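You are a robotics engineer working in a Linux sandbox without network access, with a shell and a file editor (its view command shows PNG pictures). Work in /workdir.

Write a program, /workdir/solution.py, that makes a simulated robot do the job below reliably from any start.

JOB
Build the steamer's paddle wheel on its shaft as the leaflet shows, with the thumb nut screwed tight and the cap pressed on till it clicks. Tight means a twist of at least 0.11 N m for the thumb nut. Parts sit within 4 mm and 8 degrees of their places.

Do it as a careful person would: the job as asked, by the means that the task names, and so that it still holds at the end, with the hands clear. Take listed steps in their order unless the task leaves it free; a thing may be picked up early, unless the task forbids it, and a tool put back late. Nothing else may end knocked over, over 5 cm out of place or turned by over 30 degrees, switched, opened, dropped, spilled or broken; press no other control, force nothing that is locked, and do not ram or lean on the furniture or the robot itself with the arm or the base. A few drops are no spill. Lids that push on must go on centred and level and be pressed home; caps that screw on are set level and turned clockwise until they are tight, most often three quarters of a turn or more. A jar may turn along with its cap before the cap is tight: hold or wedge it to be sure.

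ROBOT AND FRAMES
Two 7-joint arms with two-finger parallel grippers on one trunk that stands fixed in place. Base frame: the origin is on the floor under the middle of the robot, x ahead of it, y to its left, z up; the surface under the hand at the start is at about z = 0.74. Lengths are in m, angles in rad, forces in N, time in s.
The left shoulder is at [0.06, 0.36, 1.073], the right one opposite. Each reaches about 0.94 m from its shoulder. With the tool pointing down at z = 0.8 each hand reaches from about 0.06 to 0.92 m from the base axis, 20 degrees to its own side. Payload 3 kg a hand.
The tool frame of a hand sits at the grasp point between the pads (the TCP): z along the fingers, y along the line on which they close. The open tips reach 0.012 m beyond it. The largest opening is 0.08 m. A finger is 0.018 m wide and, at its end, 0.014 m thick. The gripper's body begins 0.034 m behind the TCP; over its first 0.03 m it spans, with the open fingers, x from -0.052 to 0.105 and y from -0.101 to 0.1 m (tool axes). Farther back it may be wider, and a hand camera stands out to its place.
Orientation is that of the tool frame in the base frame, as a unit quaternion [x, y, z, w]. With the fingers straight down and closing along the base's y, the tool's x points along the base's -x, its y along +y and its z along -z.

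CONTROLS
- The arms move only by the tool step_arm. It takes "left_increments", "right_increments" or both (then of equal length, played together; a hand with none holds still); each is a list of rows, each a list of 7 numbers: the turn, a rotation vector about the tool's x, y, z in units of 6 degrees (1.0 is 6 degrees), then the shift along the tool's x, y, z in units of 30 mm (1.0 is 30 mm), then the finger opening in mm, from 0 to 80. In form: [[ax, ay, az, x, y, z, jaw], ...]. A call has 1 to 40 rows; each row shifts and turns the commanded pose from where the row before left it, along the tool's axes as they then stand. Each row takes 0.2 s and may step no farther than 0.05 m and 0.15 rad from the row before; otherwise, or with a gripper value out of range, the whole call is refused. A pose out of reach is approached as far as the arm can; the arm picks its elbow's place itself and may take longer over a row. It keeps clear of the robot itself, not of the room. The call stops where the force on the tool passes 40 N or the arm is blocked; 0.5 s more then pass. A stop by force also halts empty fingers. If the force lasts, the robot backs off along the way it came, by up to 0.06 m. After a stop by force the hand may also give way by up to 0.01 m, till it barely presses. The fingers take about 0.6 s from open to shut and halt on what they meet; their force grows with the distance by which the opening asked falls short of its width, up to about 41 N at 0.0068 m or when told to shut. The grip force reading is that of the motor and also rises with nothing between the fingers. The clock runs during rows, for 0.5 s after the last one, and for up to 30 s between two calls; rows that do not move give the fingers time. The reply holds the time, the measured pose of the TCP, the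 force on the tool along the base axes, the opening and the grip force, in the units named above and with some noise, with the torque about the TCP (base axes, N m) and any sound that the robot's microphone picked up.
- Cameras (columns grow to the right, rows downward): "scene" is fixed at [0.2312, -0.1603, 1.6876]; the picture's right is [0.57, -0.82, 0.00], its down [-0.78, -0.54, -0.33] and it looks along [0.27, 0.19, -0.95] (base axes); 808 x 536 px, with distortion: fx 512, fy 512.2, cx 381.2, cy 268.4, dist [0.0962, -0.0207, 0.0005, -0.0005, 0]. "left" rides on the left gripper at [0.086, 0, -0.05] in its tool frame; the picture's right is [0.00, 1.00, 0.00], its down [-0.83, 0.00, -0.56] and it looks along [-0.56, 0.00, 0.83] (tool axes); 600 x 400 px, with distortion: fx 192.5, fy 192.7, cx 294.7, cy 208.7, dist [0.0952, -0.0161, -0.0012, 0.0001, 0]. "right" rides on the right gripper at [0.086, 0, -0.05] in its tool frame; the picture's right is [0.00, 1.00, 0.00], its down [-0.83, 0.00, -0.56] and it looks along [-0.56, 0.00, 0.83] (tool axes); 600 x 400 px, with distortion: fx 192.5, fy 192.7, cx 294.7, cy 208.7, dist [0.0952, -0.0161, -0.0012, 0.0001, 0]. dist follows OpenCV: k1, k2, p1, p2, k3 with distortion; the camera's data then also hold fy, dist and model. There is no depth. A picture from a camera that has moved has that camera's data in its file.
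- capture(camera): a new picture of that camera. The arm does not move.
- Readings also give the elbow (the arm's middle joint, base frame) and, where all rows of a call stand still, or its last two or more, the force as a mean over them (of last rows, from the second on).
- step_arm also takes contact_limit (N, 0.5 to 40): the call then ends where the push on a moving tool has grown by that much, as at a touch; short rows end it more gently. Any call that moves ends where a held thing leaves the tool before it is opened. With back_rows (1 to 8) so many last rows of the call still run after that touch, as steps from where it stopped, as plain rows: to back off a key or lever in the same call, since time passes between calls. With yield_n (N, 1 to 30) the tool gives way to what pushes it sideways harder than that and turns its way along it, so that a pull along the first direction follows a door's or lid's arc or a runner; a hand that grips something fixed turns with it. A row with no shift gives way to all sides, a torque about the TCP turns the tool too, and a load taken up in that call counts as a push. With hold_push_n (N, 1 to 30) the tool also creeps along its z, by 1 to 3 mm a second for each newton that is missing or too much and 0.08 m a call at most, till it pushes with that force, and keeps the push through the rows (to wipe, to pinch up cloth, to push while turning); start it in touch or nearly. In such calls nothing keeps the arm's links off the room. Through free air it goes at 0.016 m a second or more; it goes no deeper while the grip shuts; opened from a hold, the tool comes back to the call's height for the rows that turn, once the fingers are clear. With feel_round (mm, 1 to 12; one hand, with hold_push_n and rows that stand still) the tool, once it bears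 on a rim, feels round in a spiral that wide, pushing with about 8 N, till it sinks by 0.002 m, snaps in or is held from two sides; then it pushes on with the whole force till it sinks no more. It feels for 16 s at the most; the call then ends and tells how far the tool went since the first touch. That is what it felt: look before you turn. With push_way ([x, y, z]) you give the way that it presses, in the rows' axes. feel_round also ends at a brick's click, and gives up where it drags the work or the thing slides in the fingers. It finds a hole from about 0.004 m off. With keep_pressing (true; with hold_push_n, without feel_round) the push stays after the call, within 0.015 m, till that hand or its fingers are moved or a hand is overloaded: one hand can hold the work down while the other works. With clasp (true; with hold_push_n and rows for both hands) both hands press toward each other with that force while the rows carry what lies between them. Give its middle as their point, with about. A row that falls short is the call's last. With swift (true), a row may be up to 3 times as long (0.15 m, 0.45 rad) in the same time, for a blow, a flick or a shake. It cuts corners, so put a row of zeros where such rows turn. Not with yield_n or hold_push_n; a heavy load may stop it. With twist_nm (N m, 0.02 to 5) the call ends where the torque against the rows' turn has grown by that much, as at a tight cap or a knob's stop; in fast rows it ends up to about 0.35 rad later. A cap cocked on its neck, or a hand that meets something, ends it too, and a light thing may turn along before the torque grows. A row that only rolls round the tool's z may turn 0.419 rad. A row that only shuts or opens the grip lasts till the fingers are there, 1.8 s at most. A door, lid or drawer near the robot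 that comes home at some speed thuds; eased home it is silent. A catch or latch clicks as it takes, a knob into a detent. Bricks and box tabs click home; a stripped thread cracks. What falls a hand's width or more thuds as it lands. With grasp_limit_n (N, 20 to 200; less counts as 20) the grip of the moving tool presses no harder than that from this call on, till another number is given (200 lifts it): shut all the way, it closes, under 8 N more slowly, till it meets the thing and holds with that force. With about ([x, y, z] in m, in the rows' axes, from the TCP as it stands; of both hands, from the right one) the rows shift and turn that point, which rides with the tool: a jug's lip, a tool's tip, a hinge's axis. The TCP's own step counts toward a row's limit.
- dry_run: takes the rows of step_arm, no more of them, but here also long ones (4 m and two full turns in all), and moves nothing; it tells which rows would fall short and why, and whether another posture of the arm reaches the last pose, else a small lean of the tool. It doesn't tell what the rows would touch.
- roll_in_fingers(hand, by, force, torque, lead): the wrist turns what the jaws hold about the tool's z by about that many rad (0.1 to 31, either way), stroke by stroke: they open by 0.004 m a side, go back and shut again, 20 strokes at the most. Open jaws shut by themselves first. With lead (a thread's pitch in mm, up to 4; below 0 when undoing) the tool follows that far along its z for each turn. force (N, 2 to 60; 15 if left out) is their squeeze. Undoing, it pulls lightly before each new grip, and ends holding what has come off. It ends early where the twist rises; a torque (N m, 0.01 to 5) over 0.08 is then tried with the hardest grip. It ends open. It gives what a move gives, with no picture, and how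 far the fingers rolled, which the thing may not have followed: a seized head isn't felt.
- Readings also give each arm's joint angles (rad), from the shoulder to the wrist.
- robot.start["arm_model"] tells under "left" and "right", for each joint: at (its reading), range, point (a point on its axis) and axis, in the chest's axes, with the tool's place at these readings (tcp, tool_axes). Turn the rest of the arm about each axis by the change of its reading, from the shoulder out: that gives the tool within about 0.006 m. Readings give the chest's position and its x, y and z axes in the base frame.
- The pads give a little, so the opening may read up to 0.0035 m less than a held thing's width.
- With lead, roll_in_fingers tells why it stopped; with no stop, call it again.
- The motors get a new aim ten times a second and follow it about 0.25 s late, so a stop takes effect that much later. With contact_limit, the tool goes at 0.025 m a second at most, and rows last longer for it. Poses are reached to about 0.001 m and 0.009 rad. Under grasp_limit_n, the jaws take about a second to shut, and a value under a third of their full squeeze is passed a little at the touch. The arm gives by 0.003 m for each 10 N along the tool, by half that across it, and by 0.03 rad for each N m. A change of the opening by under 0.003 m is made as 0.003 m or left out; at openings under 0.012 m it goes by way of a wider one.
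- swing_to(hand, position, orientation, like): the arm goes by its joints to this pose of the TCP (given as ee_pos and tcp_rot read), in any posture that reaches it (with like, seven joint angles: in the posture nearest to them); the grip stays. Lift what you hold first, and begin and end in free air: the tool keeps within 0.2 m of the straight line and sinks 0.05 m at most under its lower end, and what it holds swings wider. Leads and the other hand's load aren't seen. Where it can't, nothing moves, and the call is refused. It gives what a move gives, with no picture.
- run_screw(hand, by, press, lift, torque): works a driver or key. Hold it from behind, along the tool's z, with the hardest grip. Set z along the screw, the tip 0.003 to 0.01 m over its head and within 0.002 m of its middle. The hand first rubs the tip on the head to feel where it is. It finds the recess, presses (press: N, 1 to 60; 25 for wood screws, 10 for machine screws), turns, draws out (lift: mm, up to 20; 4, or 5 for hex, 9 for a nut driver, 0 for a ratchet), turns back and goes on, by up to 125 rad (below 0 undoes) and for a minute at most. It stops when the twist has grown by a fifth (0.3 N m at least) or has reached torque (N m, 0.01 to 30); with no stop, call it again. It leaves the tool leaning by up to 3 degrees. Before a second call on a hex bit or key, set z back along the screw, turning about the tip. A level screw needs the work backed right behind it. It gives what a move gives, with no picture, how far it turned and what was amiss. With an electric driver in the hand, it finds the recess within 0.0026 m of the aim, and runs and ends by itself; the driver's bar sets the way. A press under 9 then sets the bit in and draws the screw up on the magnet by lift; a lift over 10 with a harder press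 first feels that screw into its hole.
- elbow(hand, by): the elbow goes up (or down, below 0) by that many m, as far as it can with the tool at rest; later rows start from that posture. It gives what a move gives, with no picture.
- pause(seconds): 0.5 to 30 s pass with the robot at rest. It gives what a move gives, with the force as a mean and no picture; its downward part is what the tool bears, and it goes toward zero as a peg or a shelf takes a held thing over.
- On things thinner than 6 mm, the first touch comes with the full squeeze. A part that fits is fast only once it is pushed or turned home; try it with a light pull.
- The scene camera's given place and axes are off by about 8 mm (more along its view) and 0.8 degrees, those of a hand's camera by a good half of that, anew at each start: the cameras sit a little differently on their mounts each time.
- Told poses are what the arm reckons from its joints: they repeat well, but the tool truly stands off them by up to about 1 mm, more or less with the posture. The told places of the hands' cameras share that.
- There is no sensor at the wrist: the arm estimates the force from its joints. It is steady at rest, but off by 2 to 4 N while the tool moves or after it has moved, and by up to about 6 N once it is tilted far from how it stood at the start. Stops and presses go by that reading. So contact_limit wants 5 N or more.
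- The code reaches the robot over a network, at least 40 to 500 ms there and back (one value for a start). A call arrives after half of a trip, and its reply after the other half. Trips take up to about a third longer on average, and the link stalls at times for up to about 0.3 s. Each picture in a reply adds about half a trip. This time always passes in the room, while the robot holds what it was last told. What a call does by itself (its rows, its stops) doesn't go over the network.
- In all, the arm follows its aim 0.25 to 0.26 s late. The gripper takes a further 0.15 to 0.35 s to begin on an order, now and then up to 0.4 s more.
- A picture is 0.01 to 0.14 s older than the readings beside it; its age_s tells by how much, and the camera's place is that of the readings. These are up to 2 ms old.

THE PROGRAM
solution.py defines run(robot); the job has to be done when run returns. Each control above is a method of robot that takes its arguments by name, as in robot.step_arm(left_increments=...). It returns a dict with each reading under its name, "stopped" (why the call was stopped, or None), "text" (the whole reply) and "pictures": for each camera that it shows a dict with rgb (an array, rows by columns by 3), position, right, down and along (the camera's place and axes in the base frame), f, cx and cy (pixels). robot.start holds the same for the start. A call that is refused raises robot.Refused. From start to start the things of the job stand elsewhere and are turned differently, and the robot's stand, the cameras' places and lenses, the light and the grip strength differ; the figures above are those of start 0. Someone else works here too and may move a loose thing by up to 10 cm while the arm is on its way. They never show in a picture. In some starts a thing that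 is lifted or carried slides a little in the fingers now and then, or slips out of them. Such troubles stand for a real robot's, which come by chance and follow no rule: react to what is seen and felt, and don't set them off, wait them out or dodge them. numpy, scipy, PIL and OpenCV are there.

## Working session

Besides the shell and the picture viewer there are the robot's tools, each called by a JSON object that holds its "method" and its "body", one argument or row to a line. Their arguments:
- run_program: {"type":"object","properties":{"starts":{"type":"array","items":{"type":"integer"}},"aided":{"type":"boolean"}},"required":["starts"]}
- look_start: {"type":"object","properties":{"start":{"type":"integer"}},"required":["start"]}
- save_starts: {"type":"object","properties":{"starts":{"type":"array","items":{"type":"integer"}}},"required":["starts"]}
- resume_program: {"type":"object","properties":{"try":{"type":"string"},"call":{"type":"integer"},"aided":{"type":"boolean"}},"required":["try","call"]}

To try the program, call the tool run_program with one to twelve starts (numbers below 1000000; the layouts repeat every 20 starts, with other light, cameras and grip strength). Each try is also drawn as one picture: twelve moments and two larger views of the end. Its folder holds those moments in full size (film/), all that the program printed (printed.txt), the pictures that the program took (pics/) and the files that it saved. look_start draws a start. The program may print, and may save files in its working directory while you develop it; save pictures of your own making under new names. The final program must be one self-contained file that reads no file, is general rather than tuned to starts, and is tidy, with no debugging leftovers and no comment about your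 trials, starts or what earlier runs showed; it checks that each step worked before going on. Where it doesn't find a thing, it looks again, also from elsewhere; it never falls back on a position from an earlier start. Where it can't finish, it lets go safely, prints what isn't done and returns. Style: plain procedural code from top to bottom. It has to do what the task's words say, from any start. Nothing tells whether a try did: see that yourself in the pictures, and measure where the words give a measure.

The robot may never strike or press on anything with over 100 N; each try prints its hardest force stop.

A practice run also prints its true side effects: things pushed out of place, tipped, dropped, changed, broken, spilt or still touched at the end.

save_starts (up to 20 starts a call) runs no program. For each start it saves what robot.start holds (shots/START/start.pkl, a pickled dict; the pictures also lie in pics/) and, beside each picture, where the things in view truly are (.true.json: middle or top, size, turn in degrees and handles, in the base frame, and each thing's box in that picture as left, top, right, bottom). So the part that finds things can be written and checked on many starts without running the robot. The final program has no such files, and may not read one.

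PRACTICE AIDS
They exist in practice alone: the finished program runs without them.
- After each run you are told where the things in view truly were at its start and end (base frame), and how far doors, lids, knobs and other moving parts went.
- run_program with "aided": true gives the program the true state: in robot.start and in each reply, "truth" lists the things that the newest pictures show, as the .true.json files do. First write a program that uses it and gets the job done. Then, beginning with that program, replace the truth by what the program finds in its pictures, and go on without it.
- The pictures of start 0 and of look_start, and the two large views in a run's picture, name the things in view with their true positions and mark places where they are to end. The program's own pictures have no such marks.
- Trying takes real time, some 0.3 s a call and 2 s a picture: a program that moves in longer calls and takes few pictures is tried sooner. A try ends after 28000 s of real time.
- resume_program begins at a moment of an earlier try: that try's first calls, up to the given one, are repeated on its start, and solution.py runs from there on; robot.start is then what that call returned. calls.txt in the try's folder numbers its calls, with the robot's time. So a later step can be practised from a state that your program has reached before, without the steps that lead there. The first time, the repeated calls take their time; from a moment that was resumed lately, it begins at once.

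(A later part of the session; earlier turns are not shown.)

```bash
cd /workdir/w; cat hunt.py; echo ------; cat dev.py; echo ------; cat m5.py m6.py m7.py; echo ------; cat mk.py ed.py; echo -----; cat off.py; echo ----; cat t52.py
```

```text
RANDOM = np.random.default_rng(0)


def wood_of(views):
    board = WORLD["board"]["pose"]
    on_board = level_grid(span(0.14, 0.01), span(0.3, 0.01)) @ board[:2, :2].T + board[:2, 3]
    return np.nanmedian(plan_view(views, on_board, BOARD_Z), (1, 2), keepdims=True)


def clues(view, kind, known):
    """For each pixel the products of its slopes and its likeness to the kind, as far as known things do not explain them."""
    red, green, blue = np.moveaxis(np.log((view["smooth"] + 2) / wood_of([view])[0]), 2, 0)
    colour, spread = LOOKS[kind][2:]
    like = np.exp(-0.5 * (((np.dstack([green, red - green, blue - green]) - colour) / spread) ** 2).sum(2))
    for thing in known:
        local = apply(inv(camera_of(view)) @ thing["pose"], SHAPES[thing["kind"]]["point"])
        if thing["kind"] == kind and (local[:, 2] > 0.02).all():
            outline = cv2.convexHull(project(view, local).round().astype(np.int32))
            like = np.minimum(like, cv2.erode(cv2.fillConvexPoly(np.ones_like(like), outline, 0.2), np.ones((3, 3))))
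    fresh = np.ones(like.shape)
    fresh[tuple(visible_edges(view, known, apart=0)["uv"].round().astype(int).T[::-1])] = 0
    gx, gy = (cv2.Sobel(view["smooth"], -1, *d, scale=0.125) for d in ((1, 0), (0, 1)))
    slopes = np.dstack([(gx * gx).sum(2), (gx * gy).sum(2), (gy * gy).sum(2)])
    return np.dstack([slopes * cv2.erode(fresh, np.ones((3, 3)))[..., None], like]).astype(np.float32)


def clues_at(view, image, local):
    """The clues at points that are given in the camera's frame, and their worth: more from near, none beyond the picture."""
    uv = (project(view, local) + 0.5).astype(int)
    inside = np.clip(uv, 0, np.array(image.shape[1::-1]) - 1)
    return image[inside[:, 1], inside[:, 0]].T, (uv == inside).all(1) / (local ** 2).sum(1) ** DP


def agreement(views, images, kind, middles, turns):
    """How well the clues bear out a part at each of many poses, given by its middle and its rotation matrix."""
    model, scores, total = SHAPES[kind], 0, 1e-9
    count = int(60 / (1 - 0.9 * model["smooth"].mean()))
    some = np.searchsorted(np.cumsum(model["span"]), (np.arange(count) + 0.5) / count * model["span"].sum())
    point, along, n1, n2 = (model[key][some] for key in ("point", "along", "n1", "n2"))
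    point = point - middle_of(kind)
    for view, image in zip(views, images):
        back = inv(camera_of(view))
        axes, origins = back[:3, :3] @ turns, apply(back, middles)
        eye = -np.einsum("nij,ni->nj", axes, origins)
        face1, face2 = (eye @ n.T > (point * n).sum(1) for n in (n1, n2))
        pose, edge = np.nonzero(np.where(model["smooth"][some], face1 != face2, face1 | face2))
        local = (point @ axes.transpose(0, 2, 1))[pose, edge] + origins[pose]
        run = (along @ axes.transpose(0, 2, 1))[pose, edge]
        dx, dy = unit(run[:, :2] * local[:, 2:] - local[:, :2] * run[:, 2:]).T
        (xx, xy, yy, like), worth = clues_at(view, image, local)
        lengthwise = np.maximum(xx * dx * dx + 2 * xy * dx * dy + yy * dy * dy, 0)
        across, lengthwise = np.sqrt(np.maximum(xx + yy - lengthwise, 0)), np.sqrt(lengthwise)
        value = like * LW + (across - lengthwise) / (across + lengthwise + 8) * (E0 + like * E1)
        worth = worth * (FS + np.linalg.norm(np.cross(unit(local), run), axis=1)) * np.where(face1 != face2, 1, IW)[pose, edge]
        scores, total = scores + np.bincount(pose, value * worth, len(turns)), total + np.bincount(pose, worth, len(turns))
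    return scores / (total + T0)


def middle_of(kind):
    return np.array([0, 0, SHAPES[kind]["point"][:, 2].max() / 2])



def hunt(kind, views, known, spots):
    """The likeliest poses of a part that may lie in any way with its middle near one of the spots, best first."""
    raw = [clues(view, kind, known) for view in views]
    points = SHAPES[kind]["point"] - middle_of(kind)
    size, odds, total = np.linalg.norm(points, axis=1).max(), 0, 1e-9
    for view, image in zip(views, raw):
        edgy = cv2.blur(image[..., 3], (3, 3)) * np.minimum(np.sqrt(image[..., 0] + image[..., 2]) / 8, 1)
        value, worth = clues_at(view, cv2.GaussianBlur(edgy, (0, 0), 1 + size / 0.005), apply(inv(camera_of(view)), spots))
        odds, total = odds + np.log(value + 0.02) * worth, total + worth
    odds = np.exp(PW * odds / total) * (total > 1)
    middles = spots[RANDOM.choice(len(spots), N0, p=odds / odds.sum()), None]
    turns = Rotation.random(N0, RANDOM).as_matrix()[:, None]
    for count, step, blur in SCHEDULE:
        images = [cv2.GaussianBlur(image, (0, 0), blur) for image in raw]
        middles[..., 2] = np.maximum(middles[..., 2], BOARD_Z - LOW * MM - (turns[..., 2, :] @ points[::23].T).min(2))
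        scores = agreement(views, images, kind, middles.reshape(-1, 3), turns.reshape(-1, 3, 3)).reshape(len(turns), -1)
        best = np.argsort(-scores.max(1))[:count]
        best = best, scores.argmax(1)[best]
        change = RANDOM.normal(size=(count, NT // count, 6)) * step * MM * RANDOM.random((count, NT // count, 1))
        change[:, 0] = 0
        middles = middles[best][:, None] + change[..., :3]
        turns = Rotation.from_rotvec(change[..., 3:].reshape(-1, 3) * 2 / size).as_matrix().reshape(count, -1, 3, 3) @ turns[best][:, None]
    parts, blocks = [], [(SHAPES[thing["kind"]], thing["pose"]) for thing in known]
    for middle, turn in zip(middles[:, 0], turns[:, 0]):
        part = item(kind, np.block([[turn, (middle - turn @ middle_of(kind))[:, None]], [np.zeros(3), 1]]), (3, 3, 3, 10, 10, 10))
        fit([dict(view) for view in views], [part], blocks, reaches=(4, 2.5, 1.5), slack=(0.4, 0.04))
        part["score"] = agreement(views, images, kind, apply(part["pose"], [middle_of(kind)]), part["pose"][None, :3, :3])[0]
        parts.append(part)
    return sorted(parts, key=lambda part: -part["score"] * part["match"])
LW, E0, E1, PW, N0, DP, IW, FS, T0, NT, LOW = 0.15, 0.5, 1, 4, 50000, 1.5, 0.5, 0, 500, 8000, 3
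SCHEDULE = [(500, 6, 3)] * 2 + [(250, 5, 2.5)] * 2 + [(120, 4, 2)] * 2 + [(60, 3, 1.5)] * 2 + [(30, 2, 1)] * 2 + [(12, 1, 0.8)]
------


# ======================= DEV HARNESS
import pickle, time, base64, zlib, sys
np.set_printoptions(suppress=True, linewidth=220)
DEV = {"n": 0, "truth": {}, "views": [], "loud": 1}
NAMES = {'wheel shaft stand': 'stand', 'wheel rim': 'rim', 'spacer sleeve': 'sleeve', 'paddle board': 'paddle',
         'belt pulley': 'pulley', 'thrust collar': 'collar', 'thumb nut': 'nut', 'shaft cap': 'cap'}
say = print
def print(*a):
    with open("log.txt", "a") as f: say(*a, file=f)
def sm(T): return np.round(untwist(T) / np.repeat([MM, DEG], 3), 1)
def r1(v, k=1): return np.round(np.array(v) * k, 1)
class Spy:
    def __init__(s, robot): s.r = robot; s.start = robot.start; s.Refused = robot.Refused
    def __getattr__(s, name):
        def f(**kw):
            DEV["n"] += 1; t = time.time()
            r = getattr(s.r, name)(**kw)
            DEV["last"] = r.get("truth") or DEV.get("last")
            hand = kw.get("hand") or kw.get("camera") or [k for k in kw if k.endswith("increments")][0].split("_")[0]
            if name != "capture":
                known = ("time_s", "left_", "right_", "chest", "left joints allow", "right joints allow")
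                extra = [l for l in r["text"].split("\n") if l.strip() and not l.strip().startswith(known) and l.strip() != r["stopped"]]
                opts = {k: v for k, v in kw.items() if not k.endswith("increments") and k not in ("hand", "position", "orientation", "like")}
                if opts or extra or r["stopped"] or DEV["loud"] > 1:
                    print(f"#{DEV['n']} t{r['time_s']:.0f} {name} {hand[0]} {opts} p{r1(r[hand + '_ee_pos'], 1000)} F{r1(r[hand + '_contact_force'])} Tz{r[hand + '_ft_torque'][2]:.2f} gap{r[hand + '_finger_gap'] * 1000:.1f} gf{r[hand + '_gripper_force']:.0f}", (r["stopped"] or "")[:75], *extra)
            return r
        return f
_look, _fit = look, fit
def look(hand):
    v = _look(hand); v["n"] = DEV["n"]
    DEV["views"].append({k: v[k] for k in ("n", "hand", "told", "tool", "gap")})
    pickle.dump(DEV["views"], open("views.pkl", "wb"))
    audit(v)
    return v
def fit(views, things, blocks=(), **kw):
    before = [t["pose"].copy() for t in things]
    _fit(views, things, blocks, **kw)
    if not DEV["loud"]: return
    DEV.setdefault("fits", []).append({"views": [(v["n"], v["slack"], v["bias"]) for v in views], "before": before, "things": [dict(t) for t in things], "built": list(WORLD.get("built", [])), "mount": dict(MOUNT), "kw": kw,
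        "blocks": [([k for k in SHAPES if SHAPES[k] is b][0], p) for b, p in blocks]})
    pickle.dump(DEV["fits"], open("fits.pkl", "wb"))
    if DEV["loud"] > 0.5: print(f" fit{len(DEV['fits']) - 1}", [v["n"] for v in views][-3:], *[f"| {t['kind']} {'in ' + str(sm(t['pose'] @ twist([0,0,0,0,np.pi,0]))) if t['hand'] else str(r1(t['pose'][:3, 3], 1000)) + f' y{yaw_of(t['pose']) / DEG:.1f}'} d{sm(inv(b) @ t['pose'])} m{t['match']:.2f} n{t['seen']:.0f}" for t, b in list(zip(things, before))[:3]])
def save(name):
    arm = {k: v for k, v in ARM.items() if k not in ("robot", "reading")}
    pickle.dump((arm, MOUNT, WORLD, DEV["n"], DEV["views"], {k: v for k, v in ARM["reading"].items() if k != "pictures"}), open(f"state_{name}.pkl", "wb"))
    print(f"== saved {name} at call {DEV['n']} t{ARM['reading']['time_s']:.0f}")
def restore(robot):
    arm, mount, world, DEV["n"], DEV["views"], reading = pickle.loads(zlib.decompress(base64.b64decode(STATE)))
    ARM.update(arm, robot=Spy(robot), reading=reading); MOUNT.update(mount); WORLD.update(world)
    SHAPES["wheel"] = joined(WORLD["built"])
def note(*a): print(" ", *a)
def truth(kind):
    return [(r1(t["centre"], 1000).tolist(), t["yaw"], t["tilt"]) for t in DEV["last"] or [] if NAMES.get(t["name"]) == kind]
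def part_of(kind): return [p for p in WORLD["things"] if p["kind"] == kind][0]
MID = {"wheel": 78.5, "rim": 9, "sleeve": 24, "paddle": 36, "pulley": 6, "collar": 5, "nut": 7, "cap": 7.5}
def audit(v):
    if not WORLD.get("wheel") or not DEV.get("last"): return
    mine = [(t["kind"], (tool_of(t["hand"]) if t["hand"] else np.eye(4)) @ t["pose"], bool(t["hand"])) for t in WORLD["things"] if t["kind"] in MID]
    mine += [(k, WORLD["wheel"]["pose"] @ s, False) for k, s in WORLD["built"][1:]]
    for t in DEV["last"]:
        k = NAMES.get(t["name"], "").replace("stand", "wheel")
        own = [(np.array(t["centre"]) - apply(p, (0, 0, MID[k] * MM)), h) for kk, p, h in mine if kk == k]
        if not own: continue
        d, h = min(own, key=lambda o: np.linalg.norm(o[0]))
        key = (k, tuple(np.round(np.array(t["centre"]) / 0.006)))
        if (np.linalg.norm(d[:3 if h else 2]) > (2.8 if h else 5) * MM or t["tilt"] > (1 if h else 2)) and key not in DEV.setdefault("told", set()):
            DEV["told"].add(key); print(f"  TRUTH #{DEV['n']} {k}{' held' * h} at {r1(t['centre'], 1000)} off {r1(d, 1000)} tilt {t['tilt']}")
def twist_now(hand): return r1([ARM["robot"].r.pause(seconds=1)[hand + "_ft_torque"][2] for _ in "ab"], 100) + 0 * DEV.update(n=DEV["n"] + 2).__sizeof__()
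def drop_at(hand, goal, share):
    """carry toward the goal and open the fingers on the way"""
    start = ARM[hand]["aim"]; top = raised(start, max(0, FREE_Z + hanging(hand, start) - start[2, 3]))
    part = ARM[hand]["load"]
    if share < 0: glide(hand, raised(top, share * 0.12), pace=0.045)
    else:
        glide(hand, top, pace=0.045); glide(hand, frame((goal - top[:3, 3]) * (share, share, 0)) @ top)
    at = tool_of(hand) @ part["pose"]
    glide(hand, jaw=GRIP[part["kind"]][1] + 6, rest=2)
    part.update(pose=at, hand=None); ARM[hand]["load"] = None
    return at
------

def run(robot):
    wake(Spy(robot)); DEV['loud']=1; name='stock'
    try:
        take_stock(); save('stock')
        for n,name in enumerate(STEPS):
            persist(fit_part,name); save(f'{n}')
        persist(put_back); save('end'); say('done')
    except (Setback,Unfinished,robot.Refused) as e:
        print('STOP',repr(e)); say('STOP',name,repr(e)); save('stop'); look(ARM['busy'])
    except Exception:
        import traceback; say(traceback.format_exc()[-500:])

def run(robot):
    restore(robot); DEV['loud']=1; name='top rim'
    try:
        fit_part(name); save('top'); print(leaning_slots()); say(truth('paddle'))
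    except (Setback,Unfinished,robot.Refused) as e:
        print('STOP',repr(e)); say('STOP',name,repr(e)); save('stop'); look(ARM['busy'])
    except Exception:
        import traceback; say(traceback.format_exc()[-500:])

def run(robot):
    wake(Spy(robot)); DEV['loud']=0; rng=np.random.default_rng(int(robot.start['left_ee_pos'][0]*1e4)+int(robot.start['right_ee_pos'][2]*1e4)); log=[]
    try:
        take_stock(); save('stock')
        for rnd,kinds in enumerate((('paddle','sleeve','nut'),('paddle','cap','collar'),('paddle','pulley','rim'))):
            drops=[]
            for kind in kinds:
                try:
                    parts=[t for t in WORLD['things'] if t['kind']==kind]
                    if kind=='paddle': parts=[parts[i] for i in rng.permutation(len(parts))[:3]]
                    part,hand,yaw,lean=plan_grasp(parts); pick(part,hand,yaw,lean); share=rng.uniform(-0.3,0.8)
                    at=drop_at(hand,WORLD['wheel']['pose'][:3,3],share); drops.append((kind,at,share))
                    WORLD['things']=[t for t in WORLD['things'] if t is not part]
                except (Setback,Unfinished) as e:
                    print('skip',kind,repr(e))
                    for h in HANDS:
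                        if ARM[h]['load']: let_go(h)
            n0=len(DEV['views']); seen=[]
            _l=globals()['look']
            def spy(h):
                v=_l(h); seen.extend(DEV['last'] or []); return v
            globals()['look']=spy; tour(); globals()['look']=_l
            log.append({'drops':drops,'views':[v['n'] for v in DEV['views'][n0:]],'truth':seen}); pickle.dump(log,open('drops.pkl','wb')); save(f'r{rnd}')
    except Exception:
        import traceback; say(traceback.format_exc()[-500:])
------
"""mk.py main.py [state.pkl] -> solution.py"""
import sys,glob,base64,zlib
s=''.join(open(f).read() for f in sorted(glob.glob('/workdir/w/p[0-9]_*.py')))
if len(sys.argv)>1:
    s+=open('/workdir/w/dev.py').read()
    if len(sys.argv)>2: s+='STATE=%r\n'%base64.b64encode(zlib.compress(open(sys.argv[2],'rb').read())).decode()
    s+=open(sys.argv[1]).read()
else:
    s=''.join(l for l in s.splitlines(True) if not l.rstrip().endswith('#DEV'))
compile(s,'solution.py','exec'); open('/workdir/solution.py','w').write(s); print(len(s.split('\n')),'lines')
def sub(f,a,b,n=1):
    s=open(f).read(); assert s.count(a)>=1,(f,a); assert n==0 or s.count(a)==n,(f,a,s.count(a)); open(f,'w').write(s.replace(a,b))
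def fn(f,name,new):
    """replace a top-level function"""
    import re
    s=open(f).read(); m=re.search(r'^def %s\(.*?(?=^(def |class |# ---|[A-Z_]+ = )|\Z)'%name,s,re.S|re.M); assert m,name
    tail='\n\n\n' if m.end()<len(s) else '\n'
    open(f,'w').write(s[:m.start()]+(new.strip('\n')+tail if new else '')+s[m.end():])
-----
"""offline access to a run"""
import sys,os,glob,pickle,time,json; sys.path.insert(0,'/workdir/w')
for _f in sorted(glob.glob('/workdir/w/p[0-9]_*.py')): exec(open(_f).read())
from io_ import load
DEV={}
def note(*a): pass
def r1(v, k=1): return np.round(np.array(v) * k, 1)
_s=open('/workdir/w/vis.py').read(); exec(_s[_s.index('def draw('):])
def rundir(r): return glob.glob(f'/workdir/runs/{int(r):03d}_*')[0] if not str(r).count('_') else f'/workdir/runs/{r}'
def views_of(r):
    d=rundir(r); out={}
    F=sorted([f for f in glob.glob(d+'/pics/*.png') if '/000_' not in f and 'scene' not in f],key=lambda f:int(os.path.basename(f).split('_')[0]))
    for m,f in list(zip(pickle.load(open(d+'/views.pkl','rb'))[::-1],F[::-1]))[::-1]:
        assert m['hand'] in f
        v=make_view(m['hand'],load(f),m['tool'],m['gap']); v['cam']=v['told']; v['told']=m['told']; v['file']=f"      {m['n']}{m['hand'][0]}.png"; v['path']=f; v['n']=m['n']; out[m['n']]=v
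    return out
def redo(r,k,V=None):
    V=V or views_of(r); f=pickle.load(open(rundir(r)+'/fits.pkl','rb'))[k]
    MOUNT.clear(); MOUNT.update(f['mount'])
    if f['built']: SHAPES['wheel']=joined(f['built'])
    vs=[dict(V[n],slack=s,bias=b) for n,s,b in f['views']]
    return vs,f['things'],[(SHAPES[k],p) for k,p in f['blocks']],f
def mounts(): return [sm(EYE@MOUNT[h]@inv(EYE)) for h in HANDS if h in MOUNT]
NAMES = {'wheel shaft stand': 'stand', 'wheel rim': 'rim', 'spacer sleeve': 'sleeve', 'paddle board': 'paddle',
         'belt pulley': 'pulley', 'thrust collar': 'collar', 'thumb nut': 'nut', 'shaft cap': 'cap'}
def true_things(start):
    out=[]
    for f in sorted(glob.glob(f'/workdir/shots/{start%20}/pics/*.true.json')):
        for t in json.load(open(f))['things']:
            k=NAMES.get(t['name'])
            if k and not any(np.linalg.norm(o['pose'][:2,3]-t['centre'][:2])<0.004 for o in out):
                out.append(item(k,frame((*t['centre'][:2],t['foot_top_z'][0]),t['yaw']*DEG)))
    return out
def probe_views(d):
    out=[]
    for f in sorted(glob.glob(f'/workdir/runs/{d}/pics/*.png')):
        if '/000_' in f: continue
        hand=f.split('_')[-1][:-4]; v=make_view(hand,load(f)); v['tool']=v['told']@inv(EYE); v['file']=f; out.append(v)
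    return out
----
from off import *
LOOKS['paddle']=((),0,(-0.7,0.42,-0.3),(0.9,0.2,0.25))
exec(open('hunt.py').read())
def cases(starts,rnd,kinds):
    for s in starts:
        r=f'024_start{s}'; d=rundir(r); log=pickle.load(open(d+'/drops.pkl','rb')); L=log[rnd]; V=views_of(r)
        arm,mount,world,*_=pickle.load(open(d+f'/state_r{rnd}.pkl','rb')); MOUNT.update(mount); WORLD.update(world); SHAPES['wheel']=joined(WORLD['built'])
        T=list({(NAMES.get(t['name']),)+tuple(t['centre']):t for t in L['truth'] if NAMES.get(t['name'])}.values())
        known=[]
        for th in WORLD['things']:
            if th['kind'] in ('rack','peg','wheel'): known.append(th); continue
            m=[t for t in T if NAMES[t['name']]==th['kind'] and np.linalg.norm(t['centre'][:2]-th['pose'][:2,3])<.003 and t['tilt']<3]
            if m: known.append(th); T=[t for t in T if t is not m[0]]
        for kind in kinds:
            lost=[t for t in T if NAMES[t['name']]==kind]
            if lost: yield r,[V[n] for n in L['views']],list(known),kind,lost
def board_spots(): return apply(WORLD['board']['pose'],np.stack(np.meshgrid(np.arange(-.165,.2,.004),span(.38,.004),np.arange(-.002,.05,.004)),-1).reshape(-1,3))
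def err(p,lost):
    c=apply(p['pose'],middle_of(p['kind'])); t=min(lost,key=lambda t:np.linalg.norm(t['centre']-c)); tl=tilt_of(p['pose'])/DEG
    dt=abs(tl-t['tilt']) if p['kind'] in('nut','cap','rim') else min(abs(tl-t['tilt']),abs(180-tl-t['tilt']))
    return np.linalg.norm(t['centre']-c)*1000,dt,t
if __name__=='__main__':
  exec(' '.join(sys.argv[3:]))
  for rnd,kinds in zip(sys.argv[1].split(':'),sys.argv[2].split(':')):
    for r,vs,known,kind,lost in cases(range(300,312),int(rnd),kinds.split(',')):
        known.append(item('board',WORLD['board']['pose']))
        for i in range(len(lost)):
            t0=time.time(); P=hunt(kind,vs,known,board_spots()); t1=time.time(); p=P[0]; e=err(p,lost); ok=e[0]<4 and e[1]<8
            near=[i for i,q in enumerate(P) if err(q,lost)[0]<20]; bad=[q for q in P if err(q,lost)[0]>8]
            print(r[-3:],kind[:3],f"z{e[2]['centre'][2]*1000-749:.0f} t{e[2]['tilt']}",'OK ' if ok else 'BAD',f"s{p['score']:.2f} m{p['match']:.2f} e{e[0]:.0f}/{e[1]:.0f}",'near',near[:1],*[f"rival s{q['score']:.2f} m{q['match']:.2f}" for q in bad[:1]],f'{t1-t0:.0f}s',flush=True)
            if e[0]<8: known.append(p); lost=[t for t in lost if t is not e[2]]
            else: break
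```

View /workdir/start0/pics/000_scene.png

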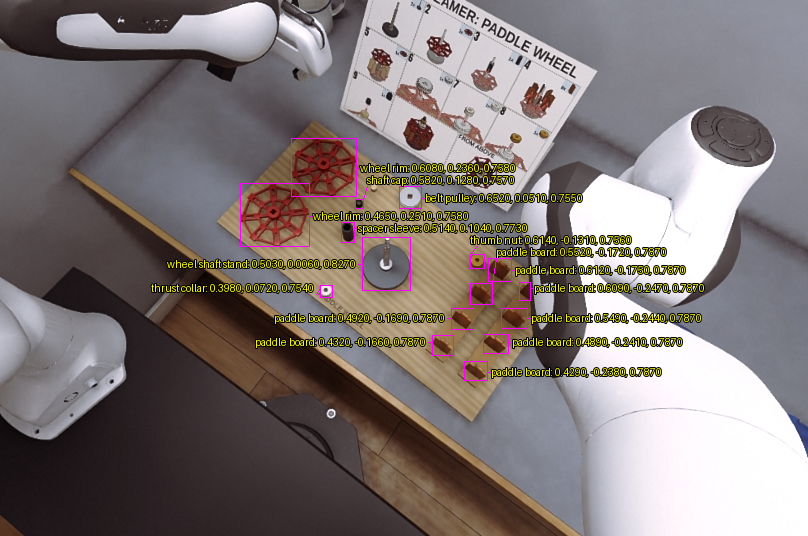

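```bash
cd /workdir/w; mkdir -p old/v4; cp p?_*.py old/v4/; grep -h " lean " ../runs/023_start20[248]/log.txt | head -30; cat t17.py | head -30
```

```text
  lean 0.0 [ 1.1 -1.1 26.8  6.   4.1]
  lean 0.0 [ 8.9  9.8 30.   1.6  3.2]
  lean 0.0 [ 8.7 10.8 31.9  3.4  0.8]
  lean 0.0 [-3.5 -0.2 31.5  8.7  6.5]
  lean 0.0 [ 1.5  4.3 26.7  1.7  0.6]
  lean 0.0 [ 5.7  5.  26.3  5.7  4.7]
  lean 0.0 [13.  15.4 31.7  3.4  2.1]
  lean 0.0 [-0.9  0.7 27.8 -3.  -4.7]
  lean 0.0 [14.3 16.3 28.6 -0.6 -1.9]
  lean 0.0 [ 2.6  3.3 27.6 -2.  -4.6]
  lean 0.0 [-7.4 -4.  27.   5.8  3.8]
  lean 0.0 [-0.2 -0.5 24.8  7.6  4.3]
  lean 0.0 [ 5.1  5.9 23.6 16.4 14.8]
  lean 0.0 [-5.3 -2.2 24.6  6.6  2.2]
  lean 0.0 [-4.8  0.3 27.4 -2.6 -8.3]
  lean 0.0 [ 5.8 10.3 26.1  0.2 -2.4]
import off
from off import *
# feasibility of the whole job in the 20 layouts, by the planner alone
class R: pass
def setup(s):
    r=R(); r.start=pickle.load(open(f'/workdir/shots/{s}/start.pkl','rb')); wake(r); ARM['busy']='left'
    T=true_things(s); P=[t for t in T if t['kind']=='paddle']
    yaw=wrap(yaw_of(P[0]['pose'])+np.pi/2,np.pi); b=frame(np.r_[np.mean([p['pose'][:2,3] for p in P],0),BOARD_Z],yaw)@frame((-.01,.226,0))
    WORLD.update(board=item('kit',b),things=[item(k,b@p) for k,p in FITTINGS[:3]]+T,built=[('stand',np.eye(4))],leaflet=b@frame(({4:.225,16:.225,12:.225}.get(s,.195),0,0)),moved=np.eye(4))
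    w=[t for t in T if t['kind']=='stand'][0]; w['kind']='wheel'; WORLD['wheel']=w; SHAPES['wheel']=joined(WORLD['built']); return len(P),len(T)
OUT=[]
class Stop(Exception): pass
_mw=move_wheel
def fake_turn(hand): ARM['busy']=hand; raise Stop
def move_wheel(goal):
    off.take_turn=fake_turn
    try: _mw(goal)
    except Stop: pass
    w=WORLD['wheel']; d=inv(w['pose'])@goal; OUT.append(f"MOVE({np.linalg.norm(d[:2,3])*1000:.0f},{yaw_of(d)/DEG:.0f})"); WORLD['moved']=WORLD['moved']@d; w['pose']=goal
def pick(part,hand,yaw,lean):
    hard=effort(hand,grasp_pose(part,yaw,lean),GRIP[part['kind']][1]+12,obstacles(part)); ARM['busy']=hand
    if part['kind']=='paddle': part['pose']=frame(part['pose'][:3,3],yaw+np.pi)
    part.update(pose=inv(grasp_pose(part,yaw,lean))@part['pose'],hand=hand); OUT.append(f"{part['kind'][:2]}{hand[0].upper()}{hard:.0f}{'' if lean==0 or part['kind']=='paddle' else '+-'[int(lean<0)]}")
def lower(part,seat,depth,enough):
    turn=plan_seat(part,seat); e=effort(part['hand'],raised(seat_pose(seat,turn),depth-seat[2,3])@inv(part['pose']),GRIP[part['kind']][1]+12,obstacles(WORLD['wheel'])); OUT[-1]+=f"/{e:.0f}"; return turn
off.move_wheel=move_wheel; off.pick=pick; off.lower=lower
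off.right_paddles=off.screw_down=off.press_home=off.let_go=lambda *a:None
off.height_over_seat=lambda *a:0
if __name__=='__main__':
  for s in map(int,sys.argv[1:]):
```

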